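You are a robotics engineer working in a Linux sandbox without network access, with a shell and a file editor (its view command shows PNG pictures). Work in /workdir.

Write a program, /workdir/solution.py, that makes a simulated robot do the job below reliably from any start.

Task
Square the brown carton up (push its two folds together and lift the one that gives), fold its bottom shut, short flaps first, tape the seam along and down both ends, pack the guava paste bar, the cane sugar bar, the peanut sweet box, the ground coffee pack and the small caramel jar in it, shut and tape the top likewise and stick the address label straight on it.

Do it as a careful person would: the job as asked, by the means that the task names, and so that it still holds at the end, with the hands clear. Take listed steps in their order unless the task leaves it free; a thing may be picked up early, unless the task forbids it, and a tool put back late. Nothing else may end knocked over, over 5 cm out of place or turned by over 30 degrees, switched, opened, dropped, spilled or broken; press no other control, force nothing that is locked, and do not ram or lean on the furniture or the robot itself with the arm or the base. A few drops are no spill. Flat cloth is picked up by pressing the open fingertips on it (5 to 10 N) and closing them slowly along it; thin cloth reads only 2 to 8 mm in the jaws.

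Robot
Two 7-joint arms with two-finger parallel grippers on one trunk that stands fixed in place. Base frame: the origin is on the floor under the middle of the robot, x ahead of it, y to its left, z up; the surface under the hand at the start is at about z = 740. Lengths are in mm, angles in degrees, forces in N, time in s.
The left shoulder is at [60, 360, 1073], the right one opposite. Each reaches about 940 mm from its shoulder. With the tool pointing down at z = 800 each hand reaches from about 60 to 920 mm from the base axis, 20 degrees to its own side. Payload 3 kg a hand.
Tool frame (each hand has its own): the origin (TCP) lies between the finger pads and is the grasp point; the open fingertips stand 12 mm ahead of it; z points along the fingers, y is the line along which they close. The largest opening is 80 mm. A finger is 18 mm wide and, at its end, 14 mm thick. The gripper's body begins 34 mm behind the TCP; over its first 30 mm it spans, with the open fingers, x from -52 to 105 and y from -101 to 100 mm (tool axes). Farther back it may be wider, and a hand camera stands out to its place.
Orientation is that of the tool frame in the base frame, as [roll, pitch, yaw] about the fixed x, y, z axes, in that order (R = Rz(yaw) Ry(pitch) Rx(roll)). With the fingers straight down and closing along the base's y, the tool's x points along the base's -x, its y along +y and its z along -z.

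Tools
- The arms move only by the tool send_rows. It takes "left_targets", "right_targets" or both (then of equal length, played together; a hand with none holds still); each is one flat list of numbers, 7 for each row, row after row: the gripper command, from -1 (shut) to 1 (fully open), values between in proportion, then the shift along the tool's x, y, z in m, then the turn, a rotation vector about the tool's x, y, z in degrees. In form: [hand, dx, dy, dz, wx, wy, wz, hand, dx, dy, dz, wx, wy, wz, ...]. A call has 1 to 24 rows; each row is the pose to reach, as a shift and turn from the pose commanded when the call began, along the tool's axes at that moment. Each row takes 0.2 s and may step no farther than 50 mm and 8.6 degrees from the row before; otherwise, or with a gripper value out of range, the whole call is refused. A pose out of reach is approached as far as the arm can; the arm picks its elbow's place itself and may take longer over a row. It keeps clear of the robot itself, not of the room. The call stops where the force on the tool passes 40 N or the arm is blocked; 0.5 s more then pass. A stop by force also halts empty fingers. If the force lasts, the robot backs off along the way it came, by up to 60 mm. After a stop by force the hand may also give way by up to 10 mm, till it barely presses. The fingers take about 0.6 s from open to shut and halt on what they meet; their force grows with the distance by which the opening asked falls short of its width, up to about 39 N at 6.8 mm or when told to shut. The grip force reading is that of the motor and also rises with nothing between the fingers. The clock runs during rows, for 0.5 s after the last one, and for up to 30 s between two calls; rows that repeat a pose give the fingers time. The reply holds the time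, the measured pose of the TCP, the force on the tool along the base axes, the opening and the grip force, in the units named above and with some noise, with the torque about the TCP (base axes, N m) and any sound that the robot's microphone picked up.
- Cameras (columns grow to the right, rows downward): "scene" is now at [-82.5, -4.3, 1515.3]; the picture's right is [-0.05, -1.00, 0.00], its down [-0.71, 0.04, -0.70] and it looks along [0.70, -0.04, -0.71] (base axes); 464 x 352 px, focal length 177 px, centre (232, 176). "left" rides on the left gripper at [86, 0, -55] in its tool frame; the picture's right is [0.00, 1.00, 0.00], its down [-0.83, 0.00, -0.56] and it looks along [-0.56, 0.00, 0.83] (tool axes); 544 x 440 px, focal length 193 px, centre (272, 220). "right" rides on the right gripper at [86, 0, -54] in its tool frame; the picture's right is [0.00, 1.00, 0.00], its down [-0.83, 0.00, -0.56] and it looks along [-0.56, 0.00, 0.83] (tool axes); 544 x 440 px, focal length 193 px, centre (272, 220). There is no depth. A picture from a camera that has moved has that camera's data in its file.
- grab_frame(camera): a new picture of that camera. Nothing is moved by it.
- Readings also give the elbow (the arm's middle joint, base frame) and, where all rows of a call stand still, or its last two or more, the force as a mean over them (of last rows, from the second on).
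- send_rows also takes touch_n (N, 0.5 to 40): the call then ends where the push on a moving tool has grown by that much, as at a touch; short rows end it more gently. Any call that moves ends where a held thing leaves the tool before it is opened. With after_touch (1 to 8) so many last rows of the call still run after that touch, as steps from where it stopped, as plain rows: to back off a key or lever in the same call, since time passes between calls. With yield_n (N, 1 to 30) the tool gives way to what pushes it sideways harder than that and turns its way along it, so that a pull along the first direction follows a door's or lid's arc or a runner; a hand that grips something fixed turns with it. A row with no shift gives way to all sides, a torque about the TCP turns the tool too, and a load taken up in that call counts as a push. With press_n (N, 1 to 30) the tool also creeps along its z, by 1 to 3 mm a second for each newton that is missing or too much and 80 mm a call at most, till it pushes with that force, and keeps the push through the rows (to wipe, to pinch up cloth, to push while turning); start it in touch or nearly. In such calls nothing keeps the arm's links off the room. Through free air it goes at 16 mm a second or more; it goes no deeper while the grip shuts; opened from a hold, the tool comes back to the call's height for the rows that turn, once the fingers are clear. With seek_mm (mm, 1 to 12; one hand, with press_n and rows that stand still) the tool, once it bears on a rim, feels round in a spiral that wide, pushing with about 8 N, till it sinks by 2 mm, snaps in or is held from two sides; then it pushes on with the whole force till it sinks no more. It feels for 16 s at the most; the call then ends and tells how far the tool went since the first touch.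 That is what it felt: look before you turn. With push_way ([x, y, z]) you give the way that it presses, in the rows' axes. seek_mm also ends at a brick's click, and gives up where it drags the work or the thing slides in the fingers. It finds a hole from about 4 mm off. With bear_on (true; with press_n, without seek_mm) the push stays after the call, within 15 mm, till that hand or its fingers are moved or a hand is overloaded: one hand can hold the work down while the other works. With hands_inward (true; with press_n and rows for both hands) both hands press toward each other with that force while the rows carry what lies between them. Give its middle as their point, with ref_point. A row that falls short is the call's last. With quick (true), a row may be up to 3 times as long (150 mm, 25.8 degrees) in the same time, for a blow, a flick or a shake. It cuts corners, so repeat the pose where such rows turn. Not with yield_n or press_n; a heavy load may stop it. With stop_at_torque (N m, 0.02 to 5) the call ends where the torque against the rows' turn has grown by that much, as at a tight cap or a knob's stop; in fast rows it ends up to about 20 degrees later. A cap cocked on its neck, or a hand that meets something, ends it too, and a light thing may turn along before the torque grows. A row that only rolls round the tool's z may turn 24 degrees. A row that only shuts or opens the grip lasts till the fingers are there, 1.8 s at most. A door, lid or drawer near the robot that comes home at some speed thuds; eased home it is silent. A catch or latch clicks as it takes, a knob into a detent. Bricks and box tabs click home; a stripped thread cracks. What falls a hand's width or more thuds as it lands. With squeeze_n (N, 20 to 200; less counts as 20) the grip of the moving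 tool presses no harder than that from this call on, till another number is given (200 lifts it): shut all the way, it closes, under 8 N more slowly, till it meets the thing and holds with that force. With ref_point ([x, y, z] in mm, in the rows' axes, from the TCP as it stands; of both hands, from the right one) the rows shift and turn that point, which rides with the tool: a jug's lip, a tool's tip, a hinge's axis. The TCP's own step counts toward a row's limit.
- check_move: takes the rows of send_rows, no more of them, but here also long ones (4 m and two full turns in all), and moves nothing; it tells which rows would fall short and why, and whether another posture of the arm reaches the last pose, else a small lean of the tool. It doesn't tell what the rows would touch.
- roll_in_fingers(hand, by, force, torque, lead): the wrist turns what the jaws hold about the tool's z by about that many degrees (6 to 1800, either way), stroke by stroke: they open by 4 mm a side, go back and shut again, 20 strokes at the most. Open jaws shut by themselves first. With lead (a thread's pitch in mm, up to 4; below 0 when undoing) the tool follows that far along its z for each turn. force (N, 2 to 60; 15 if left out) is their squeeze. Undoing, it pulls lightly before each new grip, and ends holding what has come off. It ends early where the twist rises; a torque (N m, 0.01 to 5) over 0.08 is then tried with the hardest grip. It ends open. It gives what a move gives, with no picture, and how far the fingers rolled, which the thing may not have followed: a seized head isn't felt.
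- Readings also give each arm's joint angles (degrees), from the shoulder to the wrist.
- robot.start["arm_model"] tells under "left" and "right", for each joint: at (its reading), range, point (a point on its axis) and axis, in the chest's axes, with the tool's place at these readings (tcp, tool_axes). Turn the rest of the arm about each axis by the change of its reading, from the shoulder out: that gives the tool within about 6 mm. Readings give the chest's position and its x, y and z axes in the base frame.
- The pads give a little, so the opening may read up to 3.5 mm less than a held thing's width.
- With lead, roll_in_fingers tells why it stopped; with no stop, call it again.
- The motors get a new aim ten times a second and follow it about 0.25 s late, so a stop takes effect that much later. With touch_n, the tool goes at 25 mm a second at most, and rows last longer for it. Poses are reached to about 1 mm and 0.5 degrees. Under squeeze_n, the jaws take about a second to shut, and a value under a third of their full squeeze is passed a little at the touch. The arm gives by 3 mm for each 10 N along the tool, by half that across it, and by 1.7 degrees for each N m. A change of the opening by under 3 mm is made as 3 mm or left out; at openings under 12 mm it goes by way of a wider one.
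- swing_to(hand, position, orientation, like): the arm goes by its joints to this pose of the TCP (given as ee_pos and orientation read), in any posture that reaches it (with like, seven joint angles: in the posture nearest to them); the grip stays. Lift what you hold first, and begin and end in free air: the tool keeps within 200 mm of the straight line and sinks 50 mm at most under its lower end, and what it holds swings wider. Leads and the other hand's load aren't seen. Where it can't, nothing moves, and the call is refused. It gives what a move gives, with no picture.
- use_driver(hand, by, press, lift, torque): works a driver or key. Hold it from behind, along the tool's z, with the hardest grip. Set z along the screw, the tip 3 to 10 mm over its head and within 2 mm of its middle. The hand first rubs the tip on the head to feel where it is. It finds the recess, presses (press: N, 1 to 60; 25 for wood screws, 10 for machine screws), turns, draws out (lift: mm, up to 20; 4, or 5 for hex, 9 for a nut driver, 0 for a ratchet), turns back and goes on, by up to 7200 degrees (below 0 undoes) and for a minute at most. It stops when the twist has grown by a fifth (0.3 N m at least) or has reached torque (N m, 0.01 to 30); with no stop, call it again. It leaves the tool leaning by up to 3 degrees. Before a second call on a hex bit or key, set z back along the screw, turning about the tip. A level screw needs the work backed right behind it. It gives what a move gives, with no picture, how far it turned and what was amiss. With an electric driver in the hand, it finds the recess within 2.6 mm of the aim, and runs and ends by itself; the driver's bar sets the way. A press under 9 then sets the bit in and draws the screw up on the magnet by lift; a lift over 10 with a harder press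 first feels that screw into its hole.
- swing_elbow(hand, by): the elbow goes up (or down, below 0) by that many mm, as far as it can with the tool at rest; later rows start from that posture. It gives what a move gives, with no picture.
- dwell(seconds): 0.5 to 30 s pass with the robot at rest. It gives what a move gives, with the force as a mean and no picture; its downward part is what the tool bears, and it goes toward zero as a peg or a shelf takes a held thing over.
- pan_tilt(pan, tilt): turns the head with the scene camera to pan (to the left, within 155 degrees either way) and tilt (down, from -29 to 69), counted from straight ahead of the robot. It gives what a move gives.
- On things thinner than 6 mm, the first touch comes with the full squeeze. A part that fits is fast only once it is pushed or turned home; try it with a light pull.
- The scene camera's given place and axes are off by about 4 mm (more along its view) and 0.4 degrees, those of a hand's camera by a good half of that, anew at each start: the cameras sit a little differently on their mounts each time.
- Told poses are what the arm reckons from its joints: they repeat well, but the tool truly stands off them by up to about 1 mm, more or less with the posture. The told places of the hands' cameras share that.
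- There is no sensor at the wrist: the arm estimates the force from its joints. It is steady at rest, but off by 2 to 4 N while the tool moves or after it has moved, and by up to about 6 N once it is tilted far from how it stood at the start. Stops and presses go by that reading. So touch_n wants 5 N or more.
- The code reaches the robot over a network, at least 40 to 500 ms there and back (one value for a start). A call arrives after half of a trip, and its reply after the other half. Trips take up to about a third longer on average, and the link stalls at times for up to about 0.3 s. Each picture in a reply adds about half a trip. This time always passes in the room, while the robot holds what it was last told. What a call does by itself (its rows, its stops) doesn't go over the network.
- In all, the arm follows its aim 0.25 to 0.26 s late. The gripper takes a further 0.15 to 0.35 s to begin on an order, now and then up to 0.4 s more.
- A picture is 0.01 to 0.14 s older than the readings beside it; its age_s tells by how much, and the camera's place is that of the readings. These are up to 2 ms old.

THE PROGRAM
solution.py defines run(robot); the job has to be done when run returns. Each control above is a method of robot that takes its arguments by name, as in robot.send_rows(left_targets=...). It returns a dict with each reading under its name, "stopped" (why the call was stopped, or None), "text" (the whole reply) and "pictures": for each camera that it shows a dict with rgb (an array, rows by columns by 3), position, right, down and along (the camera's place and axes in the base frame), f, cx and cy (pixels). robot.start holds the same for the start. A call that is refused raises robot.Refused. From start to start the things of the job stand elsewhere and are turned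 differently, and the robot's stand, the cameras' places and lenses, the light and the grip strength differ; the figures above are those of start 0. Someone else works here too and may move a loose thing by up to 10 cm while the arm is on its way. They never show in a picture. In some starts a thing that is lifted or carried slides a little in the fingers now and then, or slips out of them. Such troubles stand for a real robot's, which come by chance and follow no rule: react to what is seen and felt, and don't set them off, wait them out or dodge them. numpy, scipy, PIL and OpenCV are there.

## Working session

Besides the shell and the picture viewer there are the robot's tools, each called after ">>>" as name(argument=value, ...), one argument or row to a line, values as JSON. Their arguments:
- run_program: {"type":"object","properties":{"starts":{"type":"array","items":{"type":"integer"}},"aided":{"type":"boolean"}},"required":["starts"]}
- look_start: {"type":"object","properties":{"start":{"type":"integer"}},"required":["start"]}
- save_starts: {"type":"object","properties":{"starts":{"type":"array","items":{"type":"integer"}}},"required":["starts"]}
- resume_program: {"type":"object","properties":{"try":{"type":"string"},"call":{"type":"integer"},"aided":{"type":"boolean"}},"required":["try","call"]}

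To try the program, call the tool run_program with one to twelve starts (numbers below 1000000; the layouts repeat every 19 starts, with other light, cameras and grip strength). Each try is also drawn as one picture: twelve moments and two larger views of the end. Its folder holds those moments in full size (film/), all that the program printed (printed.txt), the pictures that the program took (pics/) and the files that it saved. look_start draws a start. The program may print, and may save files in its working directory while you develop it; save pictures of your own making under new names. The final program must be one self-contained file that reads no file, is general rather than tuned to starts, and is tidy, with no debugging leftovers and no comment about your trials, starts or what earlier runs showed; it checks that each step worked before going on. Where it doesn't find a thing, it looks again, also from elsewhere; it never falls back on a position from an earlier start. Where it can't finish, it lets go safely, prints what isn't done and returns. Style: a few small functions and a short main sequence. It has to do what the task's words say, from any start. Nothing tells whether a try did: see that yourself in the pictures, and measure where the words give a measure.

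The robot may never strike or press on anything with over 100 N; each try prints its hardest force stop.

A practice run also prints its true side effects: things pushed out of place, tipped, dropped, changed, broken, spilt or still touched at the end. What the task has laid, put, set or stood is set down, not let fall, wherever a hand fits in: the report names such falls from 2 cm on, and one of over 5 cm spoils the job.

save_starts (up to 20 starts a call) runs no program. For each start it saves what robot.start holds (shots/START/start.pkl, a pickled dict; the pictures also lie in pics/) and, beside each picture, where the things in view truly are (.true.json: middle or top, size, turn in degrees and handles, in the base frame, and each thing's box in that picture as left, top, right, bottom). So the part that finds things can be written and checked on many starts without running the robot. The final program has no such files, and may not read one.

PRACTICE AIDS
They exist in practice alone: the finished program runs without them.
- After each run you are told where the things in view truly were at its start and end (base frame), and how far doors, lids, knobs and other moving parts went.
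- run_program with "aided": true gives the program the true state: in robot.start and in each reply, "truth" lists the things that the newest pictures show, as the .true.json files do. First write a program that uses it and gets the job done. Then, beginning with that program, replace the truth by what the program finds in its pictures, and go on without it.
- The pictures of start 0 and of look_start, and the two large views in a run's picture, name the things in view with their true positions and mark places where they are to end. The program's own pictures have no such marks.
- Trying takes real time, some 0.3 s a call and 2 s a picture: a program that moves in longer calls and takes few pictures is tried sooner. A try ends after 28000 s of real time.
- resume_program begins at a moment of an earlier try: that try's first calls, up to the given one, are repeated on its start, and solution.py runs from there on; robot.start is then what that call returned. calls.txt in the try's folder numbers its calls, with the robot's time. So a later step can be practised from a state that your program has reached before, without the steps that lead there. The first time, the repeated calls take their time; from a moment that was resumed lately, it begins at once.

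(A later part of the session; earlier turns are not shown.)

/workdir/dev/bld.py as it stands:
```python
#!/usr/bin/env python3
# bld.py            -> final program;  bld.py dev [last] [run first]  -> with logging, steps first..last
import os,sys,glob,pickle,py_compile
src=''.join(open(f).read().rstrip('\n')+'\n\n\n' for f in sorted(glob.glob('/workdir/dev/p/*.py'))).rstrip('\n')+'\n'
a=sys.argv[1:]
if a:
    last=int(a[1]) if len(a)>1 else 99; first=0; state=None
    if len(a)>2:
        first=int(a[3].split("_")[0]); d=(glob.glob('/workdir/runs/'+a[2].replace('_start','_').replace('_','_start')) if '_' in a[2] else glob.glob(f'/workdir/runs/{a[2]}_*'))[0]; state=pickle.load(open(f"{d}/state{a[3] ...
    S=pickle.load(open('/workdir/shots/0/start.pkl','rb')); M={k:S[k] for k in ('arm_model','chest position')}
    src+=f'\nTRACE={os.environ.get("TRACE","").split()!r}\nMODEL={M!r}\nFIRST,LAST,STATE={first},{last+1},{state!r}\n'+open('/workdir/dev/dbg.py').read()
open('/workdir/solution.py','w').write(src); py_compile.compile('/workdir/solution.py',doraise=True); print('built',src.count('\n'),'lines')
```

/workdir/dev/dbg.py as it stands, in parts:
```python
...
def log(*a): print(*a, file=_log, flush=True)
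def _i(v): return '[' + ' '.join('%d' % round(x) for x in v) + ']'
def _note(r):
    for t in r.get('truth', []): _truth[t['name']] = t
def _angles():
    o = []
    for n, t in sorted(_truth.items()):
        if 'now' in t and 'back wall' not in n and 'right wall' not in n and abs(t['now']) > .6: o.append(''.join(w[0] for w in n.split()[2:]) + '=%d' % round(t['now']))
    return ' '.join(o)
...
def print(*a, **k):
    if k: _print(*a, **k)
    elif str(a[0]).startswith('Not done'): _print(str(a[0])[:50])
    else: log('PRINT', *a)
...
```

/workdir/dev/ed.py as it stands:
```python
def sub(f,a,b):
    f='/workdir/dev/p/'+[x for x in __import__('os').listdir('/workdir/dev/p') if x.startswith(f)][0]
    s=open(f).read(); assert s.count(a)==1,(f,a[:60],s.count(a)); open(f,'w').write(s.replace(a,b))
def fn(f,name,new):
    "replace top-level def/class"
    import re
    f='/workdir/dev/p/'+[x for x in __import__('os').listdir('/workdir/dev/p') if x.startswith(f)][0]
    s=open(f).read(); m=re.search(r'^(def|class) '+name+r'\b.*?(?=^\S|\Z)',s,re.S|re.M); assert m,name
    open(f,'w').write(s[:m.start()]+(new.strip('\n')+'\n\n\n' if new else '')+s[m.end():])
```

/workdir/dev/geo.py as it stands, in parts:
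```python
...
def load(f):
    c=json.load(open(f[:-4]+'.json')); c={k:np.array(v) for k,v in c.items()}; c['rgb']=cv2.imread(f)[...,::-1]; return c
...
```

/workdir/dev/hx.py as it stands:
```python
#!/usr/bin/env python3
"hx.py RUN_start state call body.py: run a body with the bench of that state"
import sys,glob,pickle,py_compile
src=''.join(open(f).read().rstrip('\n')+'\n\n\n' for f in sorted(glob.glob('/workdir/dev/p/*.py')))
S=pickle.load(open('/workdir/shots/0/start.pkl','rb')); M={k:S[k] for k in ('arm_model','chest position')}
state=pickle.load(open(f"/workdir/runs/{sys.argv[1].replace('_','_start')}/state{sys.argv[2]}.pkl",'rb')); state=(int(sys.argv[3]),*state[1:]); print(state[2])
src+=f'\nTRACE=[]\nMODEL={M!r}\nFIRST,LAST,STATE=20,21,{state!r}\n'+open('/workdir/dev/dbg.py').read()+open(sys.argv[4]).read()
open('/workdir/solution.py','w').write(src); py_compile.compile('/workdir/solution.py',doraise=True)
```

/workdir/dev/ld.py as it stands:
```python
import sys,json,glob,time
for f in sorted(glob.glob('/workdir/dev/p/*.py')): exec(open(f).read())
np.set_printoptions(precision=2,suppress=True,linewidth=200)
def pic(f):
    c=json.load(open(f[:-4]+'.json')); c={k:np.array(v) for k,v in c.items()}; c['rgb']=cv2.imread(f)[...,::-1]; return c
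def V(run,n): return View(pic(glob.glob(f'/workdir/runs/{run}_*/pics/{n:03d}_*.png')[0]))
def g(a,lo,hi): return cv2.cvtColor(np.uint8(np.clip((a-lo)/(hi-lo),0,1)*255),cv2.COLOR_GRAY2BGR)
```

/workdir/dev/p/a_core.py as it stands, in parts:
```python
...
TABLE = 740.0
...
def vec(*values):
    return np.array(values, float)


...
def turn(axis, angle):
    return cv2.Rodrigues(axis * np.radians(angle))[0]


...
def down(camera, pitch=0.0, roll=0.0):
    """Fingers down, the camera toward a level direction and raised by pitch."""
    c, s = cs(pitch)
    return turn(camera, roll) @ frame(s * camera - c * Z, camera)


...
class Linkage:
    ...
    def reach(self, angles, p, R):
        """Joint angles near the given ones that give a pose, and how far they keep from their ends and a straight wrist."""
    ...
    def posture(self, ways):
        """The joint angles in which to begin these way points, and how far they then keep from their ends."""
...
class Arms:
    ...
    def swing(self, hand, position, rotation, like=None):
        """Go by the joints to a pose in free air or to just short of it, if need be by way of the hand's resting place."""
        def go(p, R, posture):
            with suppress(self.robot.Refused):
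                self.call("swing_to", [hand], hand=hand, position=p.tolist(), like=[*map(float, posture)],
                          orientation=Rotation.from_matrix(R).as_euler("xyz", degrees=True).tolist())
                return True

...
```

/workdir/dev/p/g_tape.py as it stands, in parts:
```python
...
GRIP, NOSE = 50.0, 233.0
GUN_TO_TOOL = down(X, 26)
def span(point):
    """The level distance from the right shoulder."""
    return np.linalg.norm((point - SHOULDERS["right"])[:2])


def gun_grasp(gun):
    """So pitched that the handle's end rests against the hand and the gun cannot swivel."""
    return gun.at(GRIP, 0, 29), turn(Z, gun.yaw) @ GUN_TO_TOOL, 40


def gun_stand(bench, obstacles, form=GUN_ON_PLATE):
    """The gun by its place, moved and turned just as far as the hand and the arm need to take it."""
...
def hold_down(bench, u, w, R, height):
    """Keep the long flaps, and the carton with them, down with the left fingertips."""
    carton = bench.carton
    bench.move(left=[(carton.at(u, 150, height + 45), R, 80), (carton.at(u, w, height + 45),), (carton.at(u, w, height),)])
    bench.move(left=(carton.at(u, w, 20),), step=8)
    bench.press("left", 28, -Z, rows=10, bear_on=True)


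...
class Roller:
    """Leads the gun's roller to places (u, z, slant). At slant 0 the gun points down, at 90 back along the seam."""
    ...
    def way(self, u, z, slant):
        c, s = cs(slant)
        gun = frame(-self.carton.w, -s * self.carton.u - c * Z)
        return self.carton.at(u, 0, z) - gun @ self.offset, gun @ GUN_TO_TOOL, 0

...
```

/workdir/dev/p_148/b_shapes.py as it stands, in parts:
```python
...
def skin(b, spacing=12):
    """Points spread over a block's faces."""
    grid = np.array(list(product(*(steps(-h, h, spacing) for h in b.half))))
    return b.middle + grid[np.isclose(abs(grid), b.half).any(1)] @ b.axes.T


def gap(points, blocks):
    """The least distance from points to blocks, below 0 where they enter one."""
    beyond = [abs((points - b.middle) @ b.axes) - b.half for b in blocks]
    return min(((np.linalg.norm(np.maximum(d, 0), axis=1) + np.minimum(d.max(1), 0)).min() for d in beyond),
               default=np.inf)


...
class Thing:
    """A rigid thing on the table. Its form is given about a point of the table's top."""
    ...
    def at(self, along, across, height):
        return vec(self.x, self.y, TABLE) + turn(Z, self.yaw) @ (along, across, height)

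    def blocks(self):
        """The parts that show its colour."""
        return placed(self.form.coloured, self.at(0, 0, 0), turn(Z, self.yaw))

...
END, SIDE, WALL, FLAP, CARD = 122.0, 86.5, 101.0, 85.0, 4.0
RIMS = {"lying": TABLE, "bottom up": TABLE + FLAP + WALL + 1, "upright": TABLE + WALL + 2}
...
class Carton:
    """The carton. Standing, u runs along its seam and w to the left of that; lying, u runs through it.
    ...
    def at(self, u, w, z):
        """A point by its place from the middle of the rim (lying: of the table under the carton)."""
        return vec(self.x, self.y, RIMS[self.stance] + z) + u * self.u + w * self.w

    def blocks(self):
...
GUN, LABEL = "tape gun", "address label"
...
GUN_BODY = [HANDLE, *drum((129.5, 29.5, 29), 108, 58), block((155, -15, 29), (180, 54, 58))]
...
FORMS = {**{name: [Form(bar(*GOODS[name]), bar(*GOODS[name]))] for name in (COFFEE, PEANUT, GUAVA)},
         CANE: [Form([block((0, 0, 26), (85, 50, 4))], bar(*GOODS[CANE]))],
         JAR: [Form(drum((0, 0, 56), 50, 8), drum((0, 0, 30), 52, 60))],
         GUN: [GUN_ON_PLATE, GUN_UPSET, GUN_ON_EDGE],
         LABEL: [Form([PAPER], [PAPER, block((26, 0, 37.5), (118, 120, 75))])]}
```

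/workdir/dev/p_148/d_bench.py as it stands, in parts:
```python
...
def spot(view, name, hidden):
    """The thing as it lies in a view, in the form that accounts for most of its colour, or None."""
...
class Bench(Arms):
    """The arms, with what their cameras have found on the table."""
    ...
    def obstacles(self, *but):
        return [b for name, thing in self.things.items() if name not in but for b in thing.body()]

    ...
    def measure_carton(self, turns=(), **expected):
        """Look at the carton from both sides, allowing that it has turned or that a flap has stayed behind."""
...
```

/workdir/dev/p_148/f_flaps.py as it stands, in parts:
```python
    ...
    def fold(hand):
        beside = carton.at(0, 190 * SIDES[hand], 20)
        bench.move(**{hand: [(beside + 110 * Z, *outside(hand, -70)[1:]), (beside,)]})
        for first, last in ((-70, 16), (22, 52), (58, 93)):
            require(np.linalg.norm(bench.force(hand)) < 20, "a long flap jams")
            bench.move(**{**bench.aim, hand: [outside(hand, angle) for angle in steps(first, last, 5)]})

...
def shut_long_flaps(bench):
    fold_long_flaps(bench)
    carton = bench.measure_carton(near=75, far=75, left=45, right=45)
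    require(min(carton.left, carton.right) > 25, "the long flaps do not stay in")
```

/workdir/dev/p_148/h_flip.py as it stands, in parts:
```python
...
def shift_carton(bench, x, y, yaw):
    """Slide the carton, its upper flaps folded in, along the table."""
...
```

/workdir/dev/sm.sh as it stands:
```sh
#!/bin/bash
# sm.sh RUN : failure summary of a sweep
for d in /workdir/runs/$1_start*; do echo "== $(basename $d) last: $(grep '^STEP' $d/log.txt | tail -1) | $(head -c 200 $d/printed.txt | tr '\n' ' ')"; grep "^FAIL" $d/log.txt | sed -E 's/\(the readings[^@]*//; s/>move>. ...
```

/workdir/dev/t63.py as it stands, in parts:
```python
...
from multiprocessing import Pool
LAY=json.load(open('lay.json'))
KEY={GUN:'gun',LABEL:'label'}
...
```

```bash
cd /workdir/dev; grep -v ^FIT ../runs/156_start137/log.txt | cut -c1-160
```

```text
  96 t201 arrive>call2 r[620 -330 1100] F[2 -2 2] w50.2 q[13 1 -10 113 0 66 3]
      TR ['[-4 -86 -51]', '[-125 2 -51]'] [148 -354 1387] [13 1 -10 113 0 66 3]
  99 t207 arrive>call2 r[614 -233 1006] F[3 0 2] w50.2 q[-7 2 20 131 -7 32 16]
      TR ['[-4 -86 -51]', '[-125 2 -51]'] [153 -343 1386] [-7 2 20 131 -7 32 16]
  101 t208 approach>call2 r[614 -234 916] F[2 0 0] w40.2
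      TR ['[-4 -86 -51]', '[-125 2 -51]'] [208 -349 1364] [-5 13 17 133 -17 20 24]
FELT room tape g 12
  104 t210 take>call2 r[635 -236 828] F[3 0 1] w40.2
      TR ['[-4 -86 -51]', '[-125 2 -51]'] [276 -343 1318] [1 27 8 128 -27 12 32]
  106 t212 take>call2 r[645 -236 791] F[3 -1 3] w40.2
      TR ['[-4 -86 -51]', '[-125 2 -51]'] [301 -335 1292] [4 33 5 124 -28 9 34]
  108 t214 grip>call2 r[645 -236 791] F[3 -1 3] w21.8
      TR ['[-4 -86 -51]', '[-125 2 -51]'] [301 -335 1292] [4 33 5 124 -28 9 34]
  110 t216 shift_gun>call2 r[608 -226 791] F[2 0 1] w21.8
      TR ['[-4 -86 -51]', '[-125 2 -51]'] [280 -305 1308] [16 30 -4 130 -28 8 49]
  112 t218 grip>call2 r[608 -226 792] F[2 0 0] w39.8
      TR ['[-4 -86 -51]', '[-125 2 -51]'] [280 -303 1308] [16 29 -5 130 -28 7 50]
  114 t220 shift_gun>call2 r[607 -226 942] F[4 0 2] w39.8
      TR ['[-4 -86 -51]', '[-125 2 -51]'] [185 -333 1374] [9 8 5 133 -16 25 37]
  116 t223 arrive>call2 l[659 203 1097] F[-2 2 1] w50.0 q[-3 7 18 109 2 56 -25]
      TR ['[-4 -86 -51]', '[-125 2 -51]'] [185 -333 1373] [9 8 5 133 -16 25 38]
  118 t228 arrive>call2 r[580 -222 976] F[2 0 2] w39.8 q[1 0 12 142 -35 17 -125]
      TR ['[-4 -86 -51]', '[-125 2 -51]'] [139 -341 1389] [1 0 12 142 -35 17 -125]
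  120 t229 approach>call2 r[580 -222 886] F[1 2 1] w39.8
      TR ['[-4 -86 -51]', '[-125 2 -51]'] [211 -341 1362] [4 13 5 138 -66 10 -97]
  123 t231 arrive>call2 r[593 -224 976] F[3 1 1] w39.8 q[-1 2 14 140 -34 18 -126]
      TR ['[-4 -86 -51]', '[-125 2 -51]'] [149 -342 1387] [-1 2 14 140 -34 18 -126]
  125 t232 approach>call2 r[593 -224 886] F[3 2 0] w39.8
      TR ['[-4 -86 -51]', '[-125 2 -51]'] [218 -341 1358] [4 15 6 136 -64 11 -100]
FELT room tape g 13
  128 t234 take>call2 r[632 -231 805] F[2 1 2] w39.8
      TR ['[-4 -86 -51]', '[-125 2 -51]'] [291 -330 1302] [8 31 -1 123 -79 7 -86]
  130 t236 take>call2 r[648 -234 769] F[3 1 1] w39.8
      TR ['[-4 -86 -51]', '[-125 2 -51]'] [316 -323 1272] [9 38 -3 117 -83 6 -81]
  132 t238 grip>call2 r[648 -233 769] F[0 -1 2] w21.8
      TR ['[-4 -86 -51]', '[-125 2 -51]'] [317 -323 1272] [9 38 -3 116 -83 6 -81]
  134 t240 take_gun>call2 r[648 -234 798] F[2 1 -2] w21.8
      TR ['[-4 -86 -51]', '[-125 2 -51]'] [301 -332 1292] [7 33 0 120 -77 7 -88]
  136 t241 take_gun>call2 r[647 -233 889] F[3 1 -3] w21.8
      TR ['[-4 -86 -51]', '[-125 2 -51]'] [247 -351 1341] [-2 20 11 127 -57 14 -110]
  138 t247 bring_gun_round>call2 r[741 -239 895] F[0 -3 -2] w21.8 q[9 52 2 62 -2 86 -15]
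      TR ['[-4 -86 -51]', '[-125 2 -51]'] [355 -310 1203] [9 52 2 62 -2 86 -15]
  140 t250 bring_gun_round>call2 r[896 -174 949] F[2 2 0] w21.8 q[-14 72 37 50 50 57 -45]
      TR ['[-4 -86 -51]', '[-125 2 -51]'] [383 -391 1108] [-14 72 37 50 50 57 -45]
  142 t252 elbow>call2 r[896 -174 948] F[1 2 1] w21.8 q[-26 86 71 52 8 49 -33]
      TR ['[-4 -86 -51]', '[-125 2 -51]'] [380 -427 1066] [-26 86 71 52 8 49 -33]
```

```bash
cd /workdir/runs; for d in 121_* 134_* 146_*; do s=${d##*start}; echo -n "$d L$((s%19)): "; grep -B1 -E "^STEP (7|19) " $d/log.txt | grep FIT | awk '{ for(i=1;i<=NF;i++) if($i=="flaps") printf "%s %s %s flaps %s %s | ", $(i-4),$(i-3),$(i-2),$(i+3),$(i+4) }'; echo; done; grep -A18 "^STEP 6" 134_start137/log.txt | cut -c1-150;  grep -A18 "^STEP 6" 134_start136/log.txt | cut -c1-150
```

```text
121_start114 L0: 614 -22 -44.0 flaps 32 50] | 628 -24 -44.7 flaps 38 50] | 628 -23 -44.0 flaps 38 50] | 628 -23 -44.0 flaps 38 50] | 628 -23 -44.3 flaps 38 50] | 629 -24 -44.3 flaps 38 50] | 629 -24 -44.0 flaps 38 50] | 628 -24 -44.7 flaps 38 50] | 628 -24 -44.7 flaps 38 50] | 
121_start115 L1: 615 -25 -44.5 flaps 36 52] | 
121_start116 L2: 616 -16 -44.3 flaps 37 54] | 616 -16 -44.5 flaps 50 86] | 618 -16 -42.8 flaps 38 51] | 
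121_start117 L3: 617 -19 -45.6 flaps 36 58] | 629 -27 -46.0 flaps 38 53] | 
121_start118 L4: 605 60 -41.9 flaps 36 50] | 634 87 -28.8 flaps 46 54] | 632 48 -43.6 flaps 38 54] | 
121_start119 L5: 628 -28 -44.3 flaps 35 52] | 628 -28 -44.5 flaps 36 54] | 627 -28 -44.5 flaps 34 50] | 628 -28 -44.5 flaps 34 50] | 
134_start132 L18: 618 -12 -41.1 flaps 36 53] | 629 -21 -45.8 flaps 38 57] | 
134_start133 L0: 612 -14 -46.4 flaps 32 52] | 623 -19 -42.3 flaps 36 52] | 
134_start134 L1: 624 -12 -44.9 flaps 36 54] | 636 -25 -43.8 flaps 36 52] | 
134_start135 L2: 612 -12 -45.1 flaps 36 58] | 626 -23 -43.2 flaps 35 51] | 
134_start136 L3: 610 -16 -44.0 flaps 36 55] | 624 -20 -44.5 flaps 36 51] | 
134_start137 L4: 621 42 -38.1 flaps 35 53] | 631 74 -34.9 flaps 46 50] | 631 74 -35.1 flaps 47 50] | 632 74 -35.1 flaps 47 50] | 631 74 -35.1 flaps 47 50] | 631 74 -35.1 flaps 46 50] | 631 74 -35.1 flaps 46 50] | 632 74 -35.1 flaps 46 50] | 
134_start138 L5: 619 -16 -44.9 flaps 33 51] | 628 -18 -39.1 flaps 35 52] | 
134_start139 L6: 620 -11 -44.5 flaps 35 58] | 632 -21 -44.9 flaps 37 54] | 
134_start140 L7: 608 82 -38.1 flaps 34 50] | 628 62 -33.6 flaps 35 52] | 632 65 -39.8 flaps 36 50] | 
134_start141 L8: 620 -21 -44.1 flaps 36 52] | 626 -23 -40.6 flaps 37 51] | 
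134_start142 L9: 622 4 -46.9 flaps 36 54] | 630 2 -45.3 flaps 35 54] | 
134_start143 L10: 618 -20 -46.4 flaps 35 59] | 618 -20 -46.6 flaps 35 52] | 618 -21 -46.6 flaps 35 54] | 619 -21 -46.2 flaps 35 52] | 619 -20 -46.2 flaps 34 53] | 619 -21 -46.2 flaps 35 53] | 619 -21 -46.2 flaps 34 52] | 618 -20 -46.2 flaps 34 52] | 
146_start144 L11: 614 -11 -46.4 flaps 34 53] | 622 -18 -44.5 flaps 36 55] | 
146_start145 L12: 615 -5 -45.3 flaps 37 55] | 625 -24 -41.5 flaps 40 60] | 
146_start146 L13: 618 8 -43.5 flaps 35 52] | 633 2 -44.8 flaps 38 54] | 
146_start147 L14: 617 -18 -45.1 flaps 34 55] | 620 -17 -42.8 flaps 36 53] | 
146_start148 L15: 614 42 -41.6 flaps 36 51] | 632 31 -41.3 flaps 36 54] | 
146_start149 L16: 618 -23 -45.6 flaps 36 51] | 621 -20 -41.5 flaps 37 53] | 
146_start150 L17: 624 -16 -44.9 flaps 34 53] | 633 -18 -45.6 flaps 35 55] | 
146_start151 L18: 620 -16 -43.0 flaps 36 52] | 627 -20 -45.8 flaps 37 54] | 
146_start152 L0: 611 -15 -45.3 flaps 32 52] | 619 -8 -37.0 flaps 36 54] | 
146_start153 L1: 614 -10 -45.5 flaps 37 53] | 618 -18 -39.5 flaps 37 52] | 
146_start154 L2: 621 -18 -45.3 flaps 36 54] | 621 -20 -41.7 flaps 35 52] | 
146_start155 L3: 618 -14 -47.5 flaps 36 58] | 630 -40 -43.4 flaps 36 51] | 
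STEP 6 fold the long bottom flaps n=77 t=159
  78 t162 fold_long_flaps>swing l[691 122 1097] F[-1 1 4] w50.0 q[10 24 10 82 3 77 -109]
  79 t164 fold_long_flaps>swing r[511 -105 1096] F[2 -1 3] w50.2 q[27 -11 1 129 6 52 -27]
  80 t166 shut_long_flaps>fold_long_flaps l[668 94 993] F[-1 2 5] w80.0
  81 t168 shut_long_flaps>fold_long_flaps l[668 93 934] F[0 1 8] w80.0
  82 t170 fold_long_flaps>fold r[512 -107 948] F[3 0 2] w50.2
  83 t175 fold_long_flaps>fold l[669 94 934] F[-1 2 7] w80.0 r[578 -20 1008] F[1 -3 3] w50.2
  84 t177 fold_long_flaps>fold l[669 94 934] F[-2 2 7] w80.0 r[597 4 975] F[1 0 7] w50.0
  85 t179 fold_long_flaps>fold l[668 94 934] F[-3 1 7] w80.0 r[603 12 945] F[1 2 11] w50.2
  86 t180 shut_long_flaps>fold_long_flaps l[689 122 1057] F[-3 1 2] w80.0
  87 t182 fold_long_flaps>fold l[747 192 948] F[0 3 3] w50.0
  88 t187 fold_long_flaps>fold l[679 106 1008] F[-1 3 2] w50.0 r[603 11 944] F[1 0 10] w50.2
  89 t189 fold_long_flaps>fold l[661 83 974] F[-2 1 9] w50.0 r[603 12 944] F[2 2 10] w50.2
  90 t191 fold_long_flaps>fold l[655 75 944] F[-3 1 11] w49.8 r[604 12 944] F[2 2 10] w50.2
  91 t194 shut_long_flaps>fold_long_flaps l[685 164 1097] F[-1 2 2] w50.0 r[525 -42 1096] F[1 -1 2] w50.2
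  92 t195 measure_carton>swing l[600 264 1190] F[-3 0 3] w50.0 q[-2 -4 5 108 23 76 -93]
  93 t198 measure_carton>swing r[600 -177 1190] F[0 0 5] w50.2 q[19 -2 -7 106 22 73 -84]
FIT 94 card 0.99 bottom up 621 42 -38.1 c90 flaps [91 91 35 53] | true in [620 45 921] yaw 142.0 bw [565 -23 876] bbf=51 btf=2 fbf=35 lbf=87 lw=90 rbf
STEP 7 tape the bottom n=95 t=198
STEP 6 fold the long bottom flaps n=92 t=178
  93 t181 fold_long_flaps>swing l[681 61 1097] F[-3 1 0] w49.8 q[18 28 7 76 5 79 -111]
  94 t184 fold_long_flaps>swing r[477 -145 1097] F[0 -1 1] w50.2 q[25 -20 1 138 5 52 -22]
  95 t185 shut_long_flaps>fold_long_flaps l[656 36 992] F[-3 1 -1] w79.8
  96 t187 shut_long_flaps>fold_long_flaps l[656 35 934] F[-1 0 2] w79.8
  97 t189 fold_long_flaps>fold r[476 -145 947] F[-1 1 1] w50.2
  98 t194 fold_long_flaps>fold l[656 36 934] F[0 1 1] w79.8 r[555 -69 1008] F[-2 0 1] w50.2
  99 t196 fold_long_flaps>fold l[656 36 934] F[-1 1 1] w79.8 r[576 -47 975] F[-1 0 5] w50.2
  100 t198 fold_long_flaps>fold l[655 35 934] F[-2 1 2] w79.8 r[582 -41 944] F[-1 3 7] w50.2
  101 t200 shut_long_flaps>fold_long_flaps l[680 60 1058] F[-2 1 -4] w79.8
  102 t202 fold_long_flaps>fold l[745 126 947] F[-3 -1 -2] w49.8
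  103 t206 fold_long_flaps>fold l[666 46 1009] F[0 2 1] w49.8 r[582 -41 944] F[-2 2 8] w50.2
  104 t208 fold_long_flaps>fold l[645 27 974] F[-2 1 3] w50.0 r[582 -40 944] F[-2 2 8] w50.2
  105 t211 fold_long_flaps>fold l[639 20 944] F[0 -2 6] w49.8 r[582 -40 944] F[-2 1 8] w50.2
  106 t214 shut_long_flaps>fold_long_flaps l[681 103 1096] F[-3 2 -2] w49.8 r[499 -81 1096] F[0 -1 1] w50.2
  107 t216 measure_carton>swing l[600 210 1190] F[-3 1 -2] w49.8 q[6 -3 3 107 23 74 -88]
  108 t218 measure_carton>swing r[600 -230 1189] F[0 0 0] w50.2 q[-2 -4 9 108 23 75 -90]
FIT 109 card 0.99 bottom up 610 -16 -44.0 c88 flaps [91 91 36 55] | true in [612 -20 921] yaw 135.0 bw [547 -78 876] bbf=53 btf=1 fbf=35 lbf=88 lw=88 
STEP 7 tape the bottom n=110 t=218
```

```bash
cd /workdir/dev; cat > x3.py <<'EOF'

def run(robot):
    bench=Bench(robot); c=bench.carton
    def tr(tag):
        _note(bench.robot.grab_frame(camera='scene')); loc=lambda p: _i(turn(Z,-c.yaw)@(vec(*p)-c.at(0,0,0)))
        log('      TR',tag,[loc(_truth[k]['centre']) for k in ('brown carton back wall','brown carton right wall') if k in _truth],_angles())
    shut_long_flaps(bench); c=bench.carton; tr('folded')
    bench.swing("left", bench.carton.at(-70, 150, 170), down(-bench.carton.u, -10))
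    hold_down(bench, -70, 0, down(-c.u, -10), 75); tr('held')
EOF
python3 - <<'EOF'
from ed import sub
sub('f_','''    fold("left")
''','''    fold("left")
    bench.robot.dwell(seconds=10)  # the crease takes time to set
''')
EOF
./hx.py 134_137 6 77 x3.py
```

```text
{'x': 628.625, 'y': np.float64(43.28252480754878), 'yaw': np.float64(-38.13554851154707), 'stance': 'bottom up', 'corner': 89.5, 'near': 84.5, 'far': 85.5, 'left': -53.5, 'right': -45.5}
```

>>> resume_program(
  try="134_start137",
  call=77,
  aided=true,
)

```text
start 137: the program ran to its end; ended at 219 s after 25 calls; force stops 0; side effects: sweets carton back bottom is still touched; sweets carton front bottom is still touched; picture: runs/157_start137/film.png
truly, at the start (base frame, mm): brown carton middle [710.0, 175.0, 742.0], turned -90.0 degrees; guava paste bar middle [705.0, 369.0, 756.0], turned -170.0 degrees; brown carton inside top [665.0, 175.0, 828.0], turned -90.0 degrees; cane sugar bar middle [699.0, 594.0, 754.0], turned -83.0 degrees; peanut sweet box middle [860.0, 403.0, 757.0], turned -34.0 degrees; ground coffee pack middle [831.0, 554.0, 759.0], turned 152.0 degrees; small caramel jar middle [570.0, 477.0, 770.0], turned -170.0 degrees; address label middle [695.0, -385.0, 815.0], turned -90.0 degrees; brown carton back bottom flap middle [616.0, 5.0, 752.0], turned to 0.0 degrees (shut 90.0, open 0.0); brown carton right bottom flap middle [620.0, -30.0, 745.0], turned to -0.0 degrees (shut 90.0, open 0.0); brown carton left bottom flap middle [620.0, 210.0, 749.0], turned to 0.0 degrees (shut 90.0, open 0.0); brown carton front bottom flap middle [616.0, 175.0, 742.0], turned to 0.0 degrees (shut 90.0, open 0.0); brown carton left wall middle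 [710.0, 210.0, 749.0], turned to 2.0 degrees (shut 90.0, open 0.0); brown carton back wall middle [710.0, 5.0, 752.0], turned to 178.0 degrees (shut 90.0, open 0.0)
truly, at the end (base frame, mm): brown carton middle [680.0, 115.0, 876.0], turned 142.0 degrees; guava paste bar middle [705.0, 369.0, 756.0], turned -170.0 degrees; brown carton inside top [626.0, 47.0, 921.0], turned 142.0 degrees; cane sugar bar middle [699.0, 594.0, 754.0], turned -83.0 degrees; peanut sweet box middle [860.0, 403.0, 757.0], turned -34.0 degrees; ground coffee pack middle [831.0, 554.0, 759.0], turned 152.0 degrees; small caramel jar middle [570.0, 477.0, 770.0], turned -170.0 degrees; address label middle [695.0, -385.0, 815.0], turned -90.0 degrees; brown carton right bottom flap middle [563.0, 96.0, 923.0], turned to 90.0 degrees (shut 90.0, open 0.0); brown carton back bottom flap middle [597.0, 14.0, 927.0], turned to 90.3 degrees (shut 90.0, open 0.0); brown carton front bottom flap middle [653.0, 81.0, 927.0], turned to 90.3 degrees (shut 90.0, open 0.0); brown carton right wall middle [529.0, 123.0, 876.0], turned to 89.0 degrees (shut 90.0, open 0.0); brown carton back wall middle [570.0, -20.0, 876.0], turned to 91.0 degrees (shut 90.0, open 0.0); brown carton left bottom flap middle [687.0, -1.0, 923.0], turned to 90.0 degrees (shut 90.0, open 0.0); brown carton right top flap middle [529.0, 123.0, 786.0], turned to -0.0 degrees (shut 90.0, open 0.0); brown carton back top flap middle [570.0, -19.0, 783.0], turned to 0.7 degrees (shut 90.0, open 0.0)
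truly, parts that move: brown carton back bottom flap turns from 90 (shut) to 0 (open) degrees: 0 at the start, -90.1 to 90.3 on the way, 90.3 at the end; brown carton right bottom flap turns from 90 (shut) to 0 (open) degrees: -0 at the start, -0 to 123.4 on the way, 90 at the end; brown carton left bottom flap turns from 90 (shut) to 0 (open) degrees: 0 at the start, 0 to 124.9 on the way, 90 at the end; brown carton front bottom flap turns from 90 (shut) to 0 (open) degrees: 0 at the start, -109.4 to 90.3 on the way, 90.3 at the end; brown carton left wall turns from 90 (shut) to 0 (open) degrees: 2 at the start, 2 to 135 on the way, 88.9 at the end; brown carton back wall turns from 90 (shut) to 0 (open) degrees: 178 at the start, 45 to 178 on the way, 91 at the end; brown carton left top flap turns from 90 (shut) to 0 (open) degrees: 0 at the start, 0 to 0 on the way, 0 at the end; brown carton back top flap turns from 90 (shut) to 0 (open) degrees: 0 at the start, 0 to 1.5 on the way, 0.7 at the end
```

```bash
cd /workdir/dev; tail -14 ../runs/157_start137/log.txt | cut -c1-200
```

```text
  87 t182 fold_long_flaps>fold l[746 193 947] F[-1 2 2] w50.0
  88 t186 fold_long_flaps>fold l[678 106 1008] F[0 3 1] w50.0 r[603 11 944] F[1 -1 11] w50.2
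  89 t188 fold_long_flaps>fold l[661 83 975] F[-1 2 9] w50.0 r[603 11 944] F[2 0 11] w50.2
  90 t190 fold_long_flaps>fold l[656 76 944] F[-5 2 9] w50.0 r[603 11 944] F[2 0 11] w50.2
  92 t204 shut_long_flaps>fold_long_flaps l[686 164 1097] F[-1 4 1] w50.0 r[525 -40 1096] F[2 -1 3] w50.2
  93 t205 swing>arrive l[600 263 1190] F[0 1 4] w50.0 q[-2 -4 5 108 23 76 -93]
  94 t208 swing>arrive r[600 -177 1191] F[2 -1 2] w50.2 q[20 -2 -8 106 22 72 -84]
FIT 95 card 0.99 bottom up 626 43 -38.1 c89 flaps [91 91 46 52] | true in [625 46 921] yaw 142.0 bw [569 -20 876] bbf=52 btf=1 fbf=45 lbf=88 lw=89 rbf=88
      TR folded ['[-6 -85 -51]', '[-126 1 -51]'] bbf=52 btf=1 fbf=45 lbf=88 lw=89 rbf=88
  98 t212 swing>arrive l[664 205 1097] F[-1 2 1] w50.0 q[-3 8 17 108 2 56 -26]
  99 t214 hold_down l[571 85 1003] F[-2 0 2] w80.0
  100 t216 hold_down l[572 87 951] F[0 2 11] w79.6
  101 t219 hold_down>press l[572 86 942] F[-5 3 27] w79.2
      TR held ['[-5 -85 -51]', '[-126 3 -51]'] bbf=90 btf=1 fbf=90 ftf=1 lbf=90 lw=89 rbf=90
```

```bash
cd /workdir/dev; cat > t64.py <<'EOF'
from ld import *
import pickle
LAY=json.load(open('lay.json')); KEY={GUN:'gun',LABEL:'label'}
S=pickle.load(open('/workdir/shots/0/start.pkl','rb'))
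class Rb: start=S
GP=np.vstack([skin(b,10) for b in GUN_BODY])-(GRIP,0,29)
def path(B,g,uend):
    c=B.carton; p,R,_=gun_grasp(g); r=Roller(B); low=max(-46,TABLE+64-RIMS[c.stance]); pe,Re,_=r.way(uend,low,60); pe=vec(*pe[:2],950)
    t=vec(*c.at(260,-160,0)[:2],890); p=vec(*p[:2],889)
    ways=[(p,R),(t,R),(t,turn(Z,-80)@GUN_TO_TOOL),(t,turn(Z,c.yaw-115)@GUN_TO_TOOL),(pe,Re)]
    out=[]
    for (a,A),(b,Bm) in zip(ways,ways[1:]):
        s=cv2.Rodrigues(A.T@Bm)[0]
        out+=[(a+k*(b-a),A@cv2.Rodrigues(k*s)[0]) for k in np.linspace(0,1,13)[1:]]
    return [ways[0]]+out
for k,y,yaw in ((0,-20,-45),(0,-8,-37),(4,57,-36.5),(4,62,-40),(7,82,-40)):
  for st in ('bottom up','upright'):
    for uend in (175,160):
        B=Bench(Rb()); L=LAY[str(k)]; B.things={n:Thing(*L[KEY[n]],FORMS[n][0]) for n in KEY}; g=gun_stand(B,B.obstacles(GUN))
        B.carton=Carton(626,y,yaw,st,near=88,far=88,left=45,right=50); W=path(B,g,uend); Lk=B.linkage['right']; q=Lk.posture(W[:1])[0]; cl=[]
        for p,R in W:
            q,m=Lk.reach(q,p,R); cl.append(gap(GP@(R@GUN_TO_TOOL.T).T+p,B.carton.blocks()))
        print(k,y,yaw,st,uend,'span',round(span(B.carton.at(END+196,0,0))),q.round(),round(m),'clear',np.round(cl[-12:]))
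EOF
python3 t64.py
```

```text
0 -20 -45 bottom up 175 span 799 [-15.  57.  17.  68.  76.  62. -58.] 29 clear [111. 107. 101.  92.  79.  62.  40.  20.  21.  25.  29.  35.]
0 -20 -45 bottom up 160 span 799 [-15.  54.  17.  72.  78.  61. -60.] 27 clear [109. 105.  98.  88.  75.  57.  36.  11.  10.  12.  16.  20.]
0 -20 -45 upright 175 span 799 [-15.  57.  17.  68.  76.  62. -58.] 29 clear [113. 111. 105.  95.  81.  63.  40.  20.  22.  31.  36.  40.]
0 -20 -45 upright 160 span 799 [-15.  54.  17.  72.  78.  61. -60.] 27 clear [112. 109. 102.  91.  77.  58.  36.  11.  12.  19.  22.  25.]
0 -8 -37 bottom up 175 span 836 [ -9.  76.  22.  36.  61.  69. -44.] -1 clear [111. 107. 101.  92.  79.  62.  40.  20.  21.  25.  29.  35.]
0 -8 -37 bottom up 160 span 836 [-11.  69.  22.  48.  64.  66. -48.] 11 clear [109. 105.  98.  88.  75.  57.  36.  11.  10.  12.  16.  20.]
0 -8 -37 upright 175 span 836 [ -9.  76.  22.  36.  61.  69. -44.] -1 clear [113. 111. 105.  95.  81.  63.  40.  20.  22.  31.  36.  40.]
0 -8 -37 upright 160 span 836 [-11.  69.  22.  48.  64.  66. -48.] 11 clear [112. 109. 102.  91.  77.  58.  36.  11.  12.  19.  22.  25.]
4 57 -36.5 bottom up 175 span 853 [ -2.  80.  19.  29.  64.  66. -41.] -8 clear [111. 107. 101.  92.  79.  62.  40.  20.  21.  25.  29.  35.]
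4 57 -36.5 bottom up 160 span 853 [ -4.  71.  19.  44.  67.  63. -47.] 7 clear [109. 105.  98.  88.  75.  57.  36.  11.  10.  12.  16.  20.]
4 57 -36.5 upright 175 span 853 [ -2.  80.  19.  29.  64.  66. -41.] -8 clear [113. 111. 105.  95.  81.  63.  40.  20.  22.  31.  36.  40.]
4 57 -36.5 upright 160 span 853 [ -4.  71.  19.  44.  67.  63. -47.] 7 clear [112. 109. 102.  91.  77.  58.  36.  11.  12.  19.  22.  25.]
4 62 -40 bottom up 175 span 838 [ -5.  66.  17.  53.  73.  60. -51.] 16 clear [111. 107. 101.  92.  79.  62.  40.  20.  21.  25.  29.  35.]
4 62 -40 bottom up 160 span 838 [ -5.  62.  17.  59.  75.  59. -54.] 22 clear [109. 105.  98.  88.  75.  57.  36.  11.  10.  12.  16.  20.]
4 62 -40 upright 175 span 838 [ -5.  66.  17.  53.  73.  60. -51.] 16 clear [113. 111. 105.  95.  81.  63.  40.  20.  22.  31.  36.  40.]
4 62 -40 upright 160 span 838 [ -5.  62.  17.  59.  75.  59. -54.] 22 clear [112. 109. 102.  91.  77.  58.  36.  11.  12.  19.  22.  25.]
7 82 -40 bottom up 175 span 844 [  1.  66.   7.  52.  82.  63. -51.] 15 clear [111. 107. 101.  92.  79.  62.  40.  20.  21.  25.  29.  35.]
7 82 -40 bottom up 160 span 844 [  2.  62.   6.  57.  84.  62. -54.] 20 clear [109. 105.  98.  88.  75.  57.  36.  11.  10.  12.  16.  20.]
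7 82 -40 upright 175 span 844 [  1.  66.   7.  52.  82.  63. -51.] 15 clear [113. 111. 105.  95.  81.  63.  40.  20.  22.  31.  36.  40.]
7 82 -40 upright 160 span 844 [  2.  62.   6.  57.  84.  62. -54.] 20 clear [112. 109. 102.  91.  77.  58.  36.  11.  12.  19.  22.  25.]
```

```bash
cd /workdir/dev; sed -i 's/c.at(260,-160,0)/c.at(UB,-160,0)/; s/for uend in (175,160):/for uend,UB in ((175,260),(163,260),(163,275)):/; s/for st in (.bottom up.,.upright.):/for st in ("bottom up",):/' t64.py; sed -i 's/q,m=Lk.reach(q,p,R); cl.append/q,m=Lk.reach(q,p,R); ms.append(m); fs.append(min(gap(GP@(R@GUN_TO_TOOL.T).T+p,B.obstacles(GUN)),room([(p,R,22)],B.obstacles(GUN)))); cl.append/; s/cl=\[\]/cl=[];ms=[];fs=[]/; s/np.round(cl\[-12:\]))/round(min(cl[1:])),round(min(ms)),round(min(fs)))/' t64.py; python3 t64.py
```

```text
0 -20 -45 bottom up 175 span 799 [-15.  57.  17.  68.  76.  62. -58.] 29 clear 20 16 32
0 -20 -45 bottom up 163 span 799 [-15.  55.  17.  72.  77.  61. -60.] 28 clear 12 16 33
0 -20 -45 bottom up 163 span 799 [-15.  55.  18.  72.  77.  61. -59.] 28 clear 16 16 28
0 -8 -37 bottom up 175 span 836 [ -9.  76.  22.  36.  61.  69. -44.] -1 clear 20 -1 44
0 -8 -37 bottom up 163 span 836 [-11.  70.  22.  46.  64.  67. -48.] 9 clear 12 9 45
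0 -8 -37 bottom up 163 span 836 [-11.  70.  22.  46.  63.  66. -48.] 9 clear 16 9 40
4 57 -36.5 bottom up 175 span 853 [ -2.  80.  19.  29.  64.  66. -41.] -8 clear 20 -8 25
4 57 -36.5 bottom up 163 span 853 [ -4.  72.  19.  42.  67.  64. -46.] 5 clear 12 5 25
4 57 -36.5 bottom up 163 span 853 [ -4.  72.  20.  42.  66.  63. -46.] 5 clear 16 5 23
4 62 -40 bottom up 175 span 838 [ -5.  66.  17.  53.  73.  60. -51.] 16 clear 20 16 25
4 62 -40 bottom up 163 span 838 [ -5.  63.  17.  57.  74.  59. -53.] 20 clear 12 17 26
4 62 -40 bottom up 163 span 838 [ -6.  63.  18.  57.  74.  59. -53.] 20 clear 16 17 23
7 82 -40 bottom up 175 span 844 [  1.  66.   7.  52.  82.  63. -51.] 15 clear 20 15 25
7 82 -40 bottom up 163 span 844 [  2.  63.   6.  56.  84.  62. -53.] 19 clear 12 19 25
7 82 -40 bottom up 163 span 844 [  1.  63.   7.  56.  83.  62. -53.] 19 clear 16 16 24
```

```bash
cd /workdir/dev; python3 - <<'EOF'
from ed import sub
sub('g_','carton.at(260, -160, 0)','carton.at(275, -160, 0)')
sub('g_','roller.way(175, low, 60)','roller.way(163, low, 60)')
sub('g_','roller.go((175, low, 60), (168, low, 60), step=20)','roller.go((163, low, 60), step=20)')
sub('g_','''        shift_carton(bench, **spot)
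        bench.measure_carton()
''','''        play = np.clip(spot["yaw"] - carton.yaw, -3, 3)  # by which it lags in the hands
        shift_carton(bench, spot["x"], spot["y"], spot["yaw"] + play)
        bench.measure_carton()
''')
EOF
./bld.py dev 21 134_137 6
```

```text
resume 134_start137 call 77
built 1755 lines
```

>>> resume_program(
  try="134_start137",
  call=77,
  aided=true,
)

```text
start 137: the program ran to its end; ended at 1018 s after 440 calls; force stops 0; side effects: none; picture: runs/158_start137/film.png
truly, at the start (base frame, mm): brown carton middle [710.0, 175.0, 742.0], turned -90.0 degrees; guava paste bar middle [705.0, 369.0, 756.0], turned -170.0 degrees; brown carton inside top [665.0, 175.0, 828.0], turned -90.0 degrees; cane sugar bar middle [699.0, 594.0, 754.0], turned -83.0 degrees; peanut sweet box middle [860.0, 403.0, 757.0], turned -34.0 degrees; ground coffee pack middle [831.0, 554.0, 759.0], turned 152.0 degrees; small caramel jar middle [570.0, 477.0, 770.0], turned -170.0 degrees; address label middle [695.0, -385.0, 815.0], turned -90.0 degrees; brown carton back bottom flap middle [616.0, 5.0, 752.0], turned to 0.0 degrees (shut 90.0, open 0.0); brown carton right bottom flap middle [620.0, -30.0, 745.0], turned to -0.0 degrees (shut 90.0, open 0.0); brown carton left bottom flap middle [620.0, 210.0, 749.0], turned to 0.0 degrees (shut 90.0, open 0.0); brown carton front bottom flap middle [616.0, 175.0, 742.0], turned to 0.0 degrees (shut 90.0, open 0.0); brown carton left wall middle [710.0, 210.0, 749.0], turned to 2.0 degrees (shut 90.0, open 0.0); brown carton back wall middle [710.0, 5.0, 752.0], turned to 178.0 degrees (shut 90.0, open 0.0)
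truly, at the end (base frame, mm): brown carton middle [576.0, -14.0, 792.0], turned 143.0 degrees; address label middle [602.0, 16.0, 845.0], turned -127.0 degrees; brown carton front top flap middle [602.0, 20.0, 843.0], turned to 90.2 degrees (shut 90.0, open 0.0); brown carton left top flap middle [690.0, 8.0, 839.0], turned to 89.9 degrees (shut 90.0, open 0.0); brown carton back top flap middle [652.0, 92.0, 843.0], turned to 90.1 degrees (shut 90.0, open 0.0); brown carton right top flap middle [565.0, 104.0, 839.0], turned to 89.9 degrees (shut 90.0, open 0.0); brown carton left wall middle [725.0, -17.0, 792.0], turned to 89.0 degrees (shut 90.0, open 0.0); brown carton back wall middle [678.0, 126.0, 792.0], turned to 91.0 degrees (shut 90.0, open 0.0); brown carton right wall middle [530.0, 129.0, 792.0], turned to 89.0 degrees (shut 90.0, open 0.0); red tape gun middle [715.0, -200.0, 769.0], turned -10.0 degrees; label feeder middle [721.0, -385.0, 777.0], turned -90.0 degrees
truly, parts that move: brown carton back bottom flap turns from 90 (shut) to 0 (open) degrees: 0 at the start, -44.3 to 90.3 on the way, 90 at the end; brown carton right bottom flap turns from 90 (shut) to 0 (open) degrees: -0 at the start, -0 to 93.7 on the way, 89.7 at the end; brown carton left bottom flap turns from 90 (shut) to 0 (open) degrees: 0 at the start, 0 to 93.9 on the way, 89.7 at the end; brown carton front bottom flap turns from 90 (shut) to 0 (open) degrees: 0 at the start, -55 to 90.3 on the way, 90 at the end; brown carton left wall turns from 90 (shut) to 0 (open) degrees: 2 at the start, 2 to 89.2 on the way, 89 at the end; brown carton back wall turns from 90 (shut) to 0 (open) degrees: 178 at the start, 90.8 to 178 on the way, 91 at the end; brown carton right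 wall turns from 90 (shut) to 0 (open) degrees: 89.2 at the start, 88.7 to 89.2 on the way, 89 at the end; brown carton right top flap turns from 90 (shut) to 0 (open) degrees: -0 at the start, -99.5 to 121 on the way, 89.9 at the end
```

```bash
cd /workdir/dev; ./sm.sh 158; grep -E "^(STEP|FAIL|FELT (feel|taped)|FIT [0-9]+ (card|address))|out of reach|leant" ../runs/158_start137/log.txt | cut -c1-170
```

```text
== 158_start137 last: STEP 21 press the label on n=478 t=964 | 
      1 FAIL 12 pack the guava paste bar something is in the way of the fingers @ pack>lift_goods>take>require
STEP 6 fold the long bottom flaps n=77 t=160
FIT 95 card 0.99 bottom up 626 42 -38.3 c90 flaps [91 91 45 52] | true in [625 45 921] yaw 142.0 bw [569 -21 876] bbf=52 btf=2 fbf=44 ftf=1 lbf=88 lw=89 rbf=88
STEP 7 tape the bottom n=96 t=207
FELT feel_wall 128.6
FELT feel_top -4.7
FIT 155 card 0.99 bottom up 630 40 -36.8 c90 flaps [90 82 84 84] | true in [630 43 921] yaw 143.0 bw [575 -24 876] bbf=90 btf=1 fbf=90 ftf=2 lbf=90 lw=89 rbf=90
FELT taped 1.00
FELT taped 1.00
FELT taped 1.00
STEP 8 turn the carton over n=162 t=355
FIT 185 card 0.99 upright 613 85 -90.9 c91 flaps [-1 0 1 0] | true in [687 88 947] yaw 90.0 bw [698 91 792] bbf=90 fbf=90 ftf=1 lbf=90 lw=89 rbf=90
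STEP 9 set it straight n=186 t=403
FIT 196 card 0.99 upright 623 60 -38.9 c91 flaps [0 0 2 0] | true in [622 63 748] yaw 141.0 bw [675 132 793] bbf=90 fbf=90 lbf=90 lw=89 rbf=90
STEP 10 spread the long top flaps n=197 t=424
FIT 204 card 0.99 upright 622 60 -39.1 c92 flaps [-3 0 -54 -48] | true in [620 63 748] yaw 141.0 bw [672 133 792] bbf=90 btf=-54 fbf=90 ftf=-44 lbf=90 lw=89 rbf=90
STEP 11 spread the short top flaps n=205 t=440
FIT 212 card 0.99 upright 628 58 -40.4 c92 flaps [-50 -51 -55 -47] | true in [626 62 748] yaw 140.0 bw [680 130 792] bbf=90 btf=-54 fbf=90 ftf=-44 lbf=90 ltf=-50 lw=89 rb
STEP 12 pack the guava paste bar n=213 t=458
FIT 216 card 0.99 upright 628 58 -40.4 c92 flaps [-51 -50 -55 -46] | true in [626 62 748] yaw 140.0 bw [680 130 792] bbf=90 btf=-54 fbf=90 ftf=-44 lbf=90 ltf=-50 lw=89 rb
FAIL 12 pack the guava paste bar Failed something is in the way of the fingers @ pack>lift_goods>take>require
FIT 240 card 0.99 upright 627 58 -40.8 c92 flaps [-50 -50 -56 -46] | true in [626 62 748] yaw 140.0 bw [680 130 792] bbf=90 btf=-54 fbf=90 ftf=-44 lbf=90 ltf=-50 lw=89 rb
STEP 12 pack the guava paste bar n=241 t=503
FIT 244 card 0.99 upright 627 58 -40.8 c92 flaps [-50 -50 -56 -46] | true in [626 62 748] yaw 140.0 bw [680 130 792] bbf=90 btf=-54 fbf=90 ftf=-44 lbf=90 ltf=-50 lw=89 rb
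STEP 13 pack the cane sugar bar n=261 t=536
FIT 264 card 0.99 upright 624 58 -38.9 c92 flaps [-51 -50 -55 -47] | true in [622 62 748] yaw 142.0 bw [674 132 792] bbf=90 btf=-54 fbf=90 ftf=-44 lbf=90 ltf=-50 lw=89 rb
STEP 14 pack the peanut sweet box n=281 t=570
FIT 284 card 0.99 upright 624 58 -38.9 c92 flaps [-51 -50 -54 -47] | true in [622 62 748] yaw 142.0 bw [674 132 792] bbf=90 btf=-54 fbf=90 ftf=-44 lbf=90 ltf=-50 lw=89 rb
STEP 15 pack the ground coffee pack n=325 t=642
FIT 328 card 0.99 upright 623 56 -38.1 c92 flaps [-50 -50 -56 -47] | true in [621 61 748] yaw 142.0 bw [672 132 792] bbf=90 btf=-54 fbf=90 ftf=-44 lbf=90 ltf=-50 lw=89 rb
STEP 16 pack the small caramel jar n=345 t=679
FIT 348 card 0.99 upright 623 56 -38.1 c92 flaps [-50 -50 -56 -46] | true in [621 61 748] yaw 142.0 bw [672 132 792] bbf=90 btf=-54 fbf=90 ftf=-44 lbf=90 ltf=-50 lw=89 rb
STEP 17 fold the short top flaps n=365 t=713
FIT 368 card 0.99 upright 623 56 -38.1 c92 flaps [-51 -49 -56 -46] | true in [621 61 748] yaw 142.0 bw [672 132 792] bbf=90 btf=-54 fbf=90 ftf=-44 lbf=90 ltf=-50 lw=89 rb
FIT 381 card 0.99 upright 623 56 -38.5 c92 flaps [64 64 -56 -46] | true in [622 61 748] yaw 142.0 bw [673 131 792] bbf=90 btf=-54 fbf=90 ftf=-44 lbf=90 ltf=67 lw=89 rbf=9
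STEP 18 fold the long top flaps n=382 t=745
FIT 400 card 0.99 upright 623 55 -38.5 c91 flaps [91 91 45 50] | true in [622 60 748] yaw 142.0 bw [673 130 792] bbf=90 btf=45 fbf=90 ftf=52 lbf=90 ltf=88 lw=89 rbf=90 rt
STEP 19 tape the top n=401 t=795
FELT feel_wall 129.1
FELT feel_top -4.4
FIT 450 card 0.99 upright 627 52 -37.0 c91 flaps [90 80 82 76] | true in [626 57 748] yaw 143.0 bw [677 128 792] bbf=90 btf=90 fbf=90 ftf=90 lbf=90 ltf=90 lw=89 rbf=90 rt
FELT taped 1.00
FELT taped 1.00
FELT taped 1.00
STEP 20 lay the label on it n=457 t=919
FIT 460 address  0.99 689 -386 0 | err -6.0 -0.8 0.0 tilt 0
FIT 463 address  1.00 694 -383 0 | err -1.5 1.8 0.0 tilt 0
FIT 478 address  1.00 601 16 -37 | err -1.2 -0.1 -0.0 tilt 0
STEP 21 press the label on n=478 t=964
FIT 517 address  1.00 594 19 -37 | err -7.9 3.4 0.4 tilt 0
```

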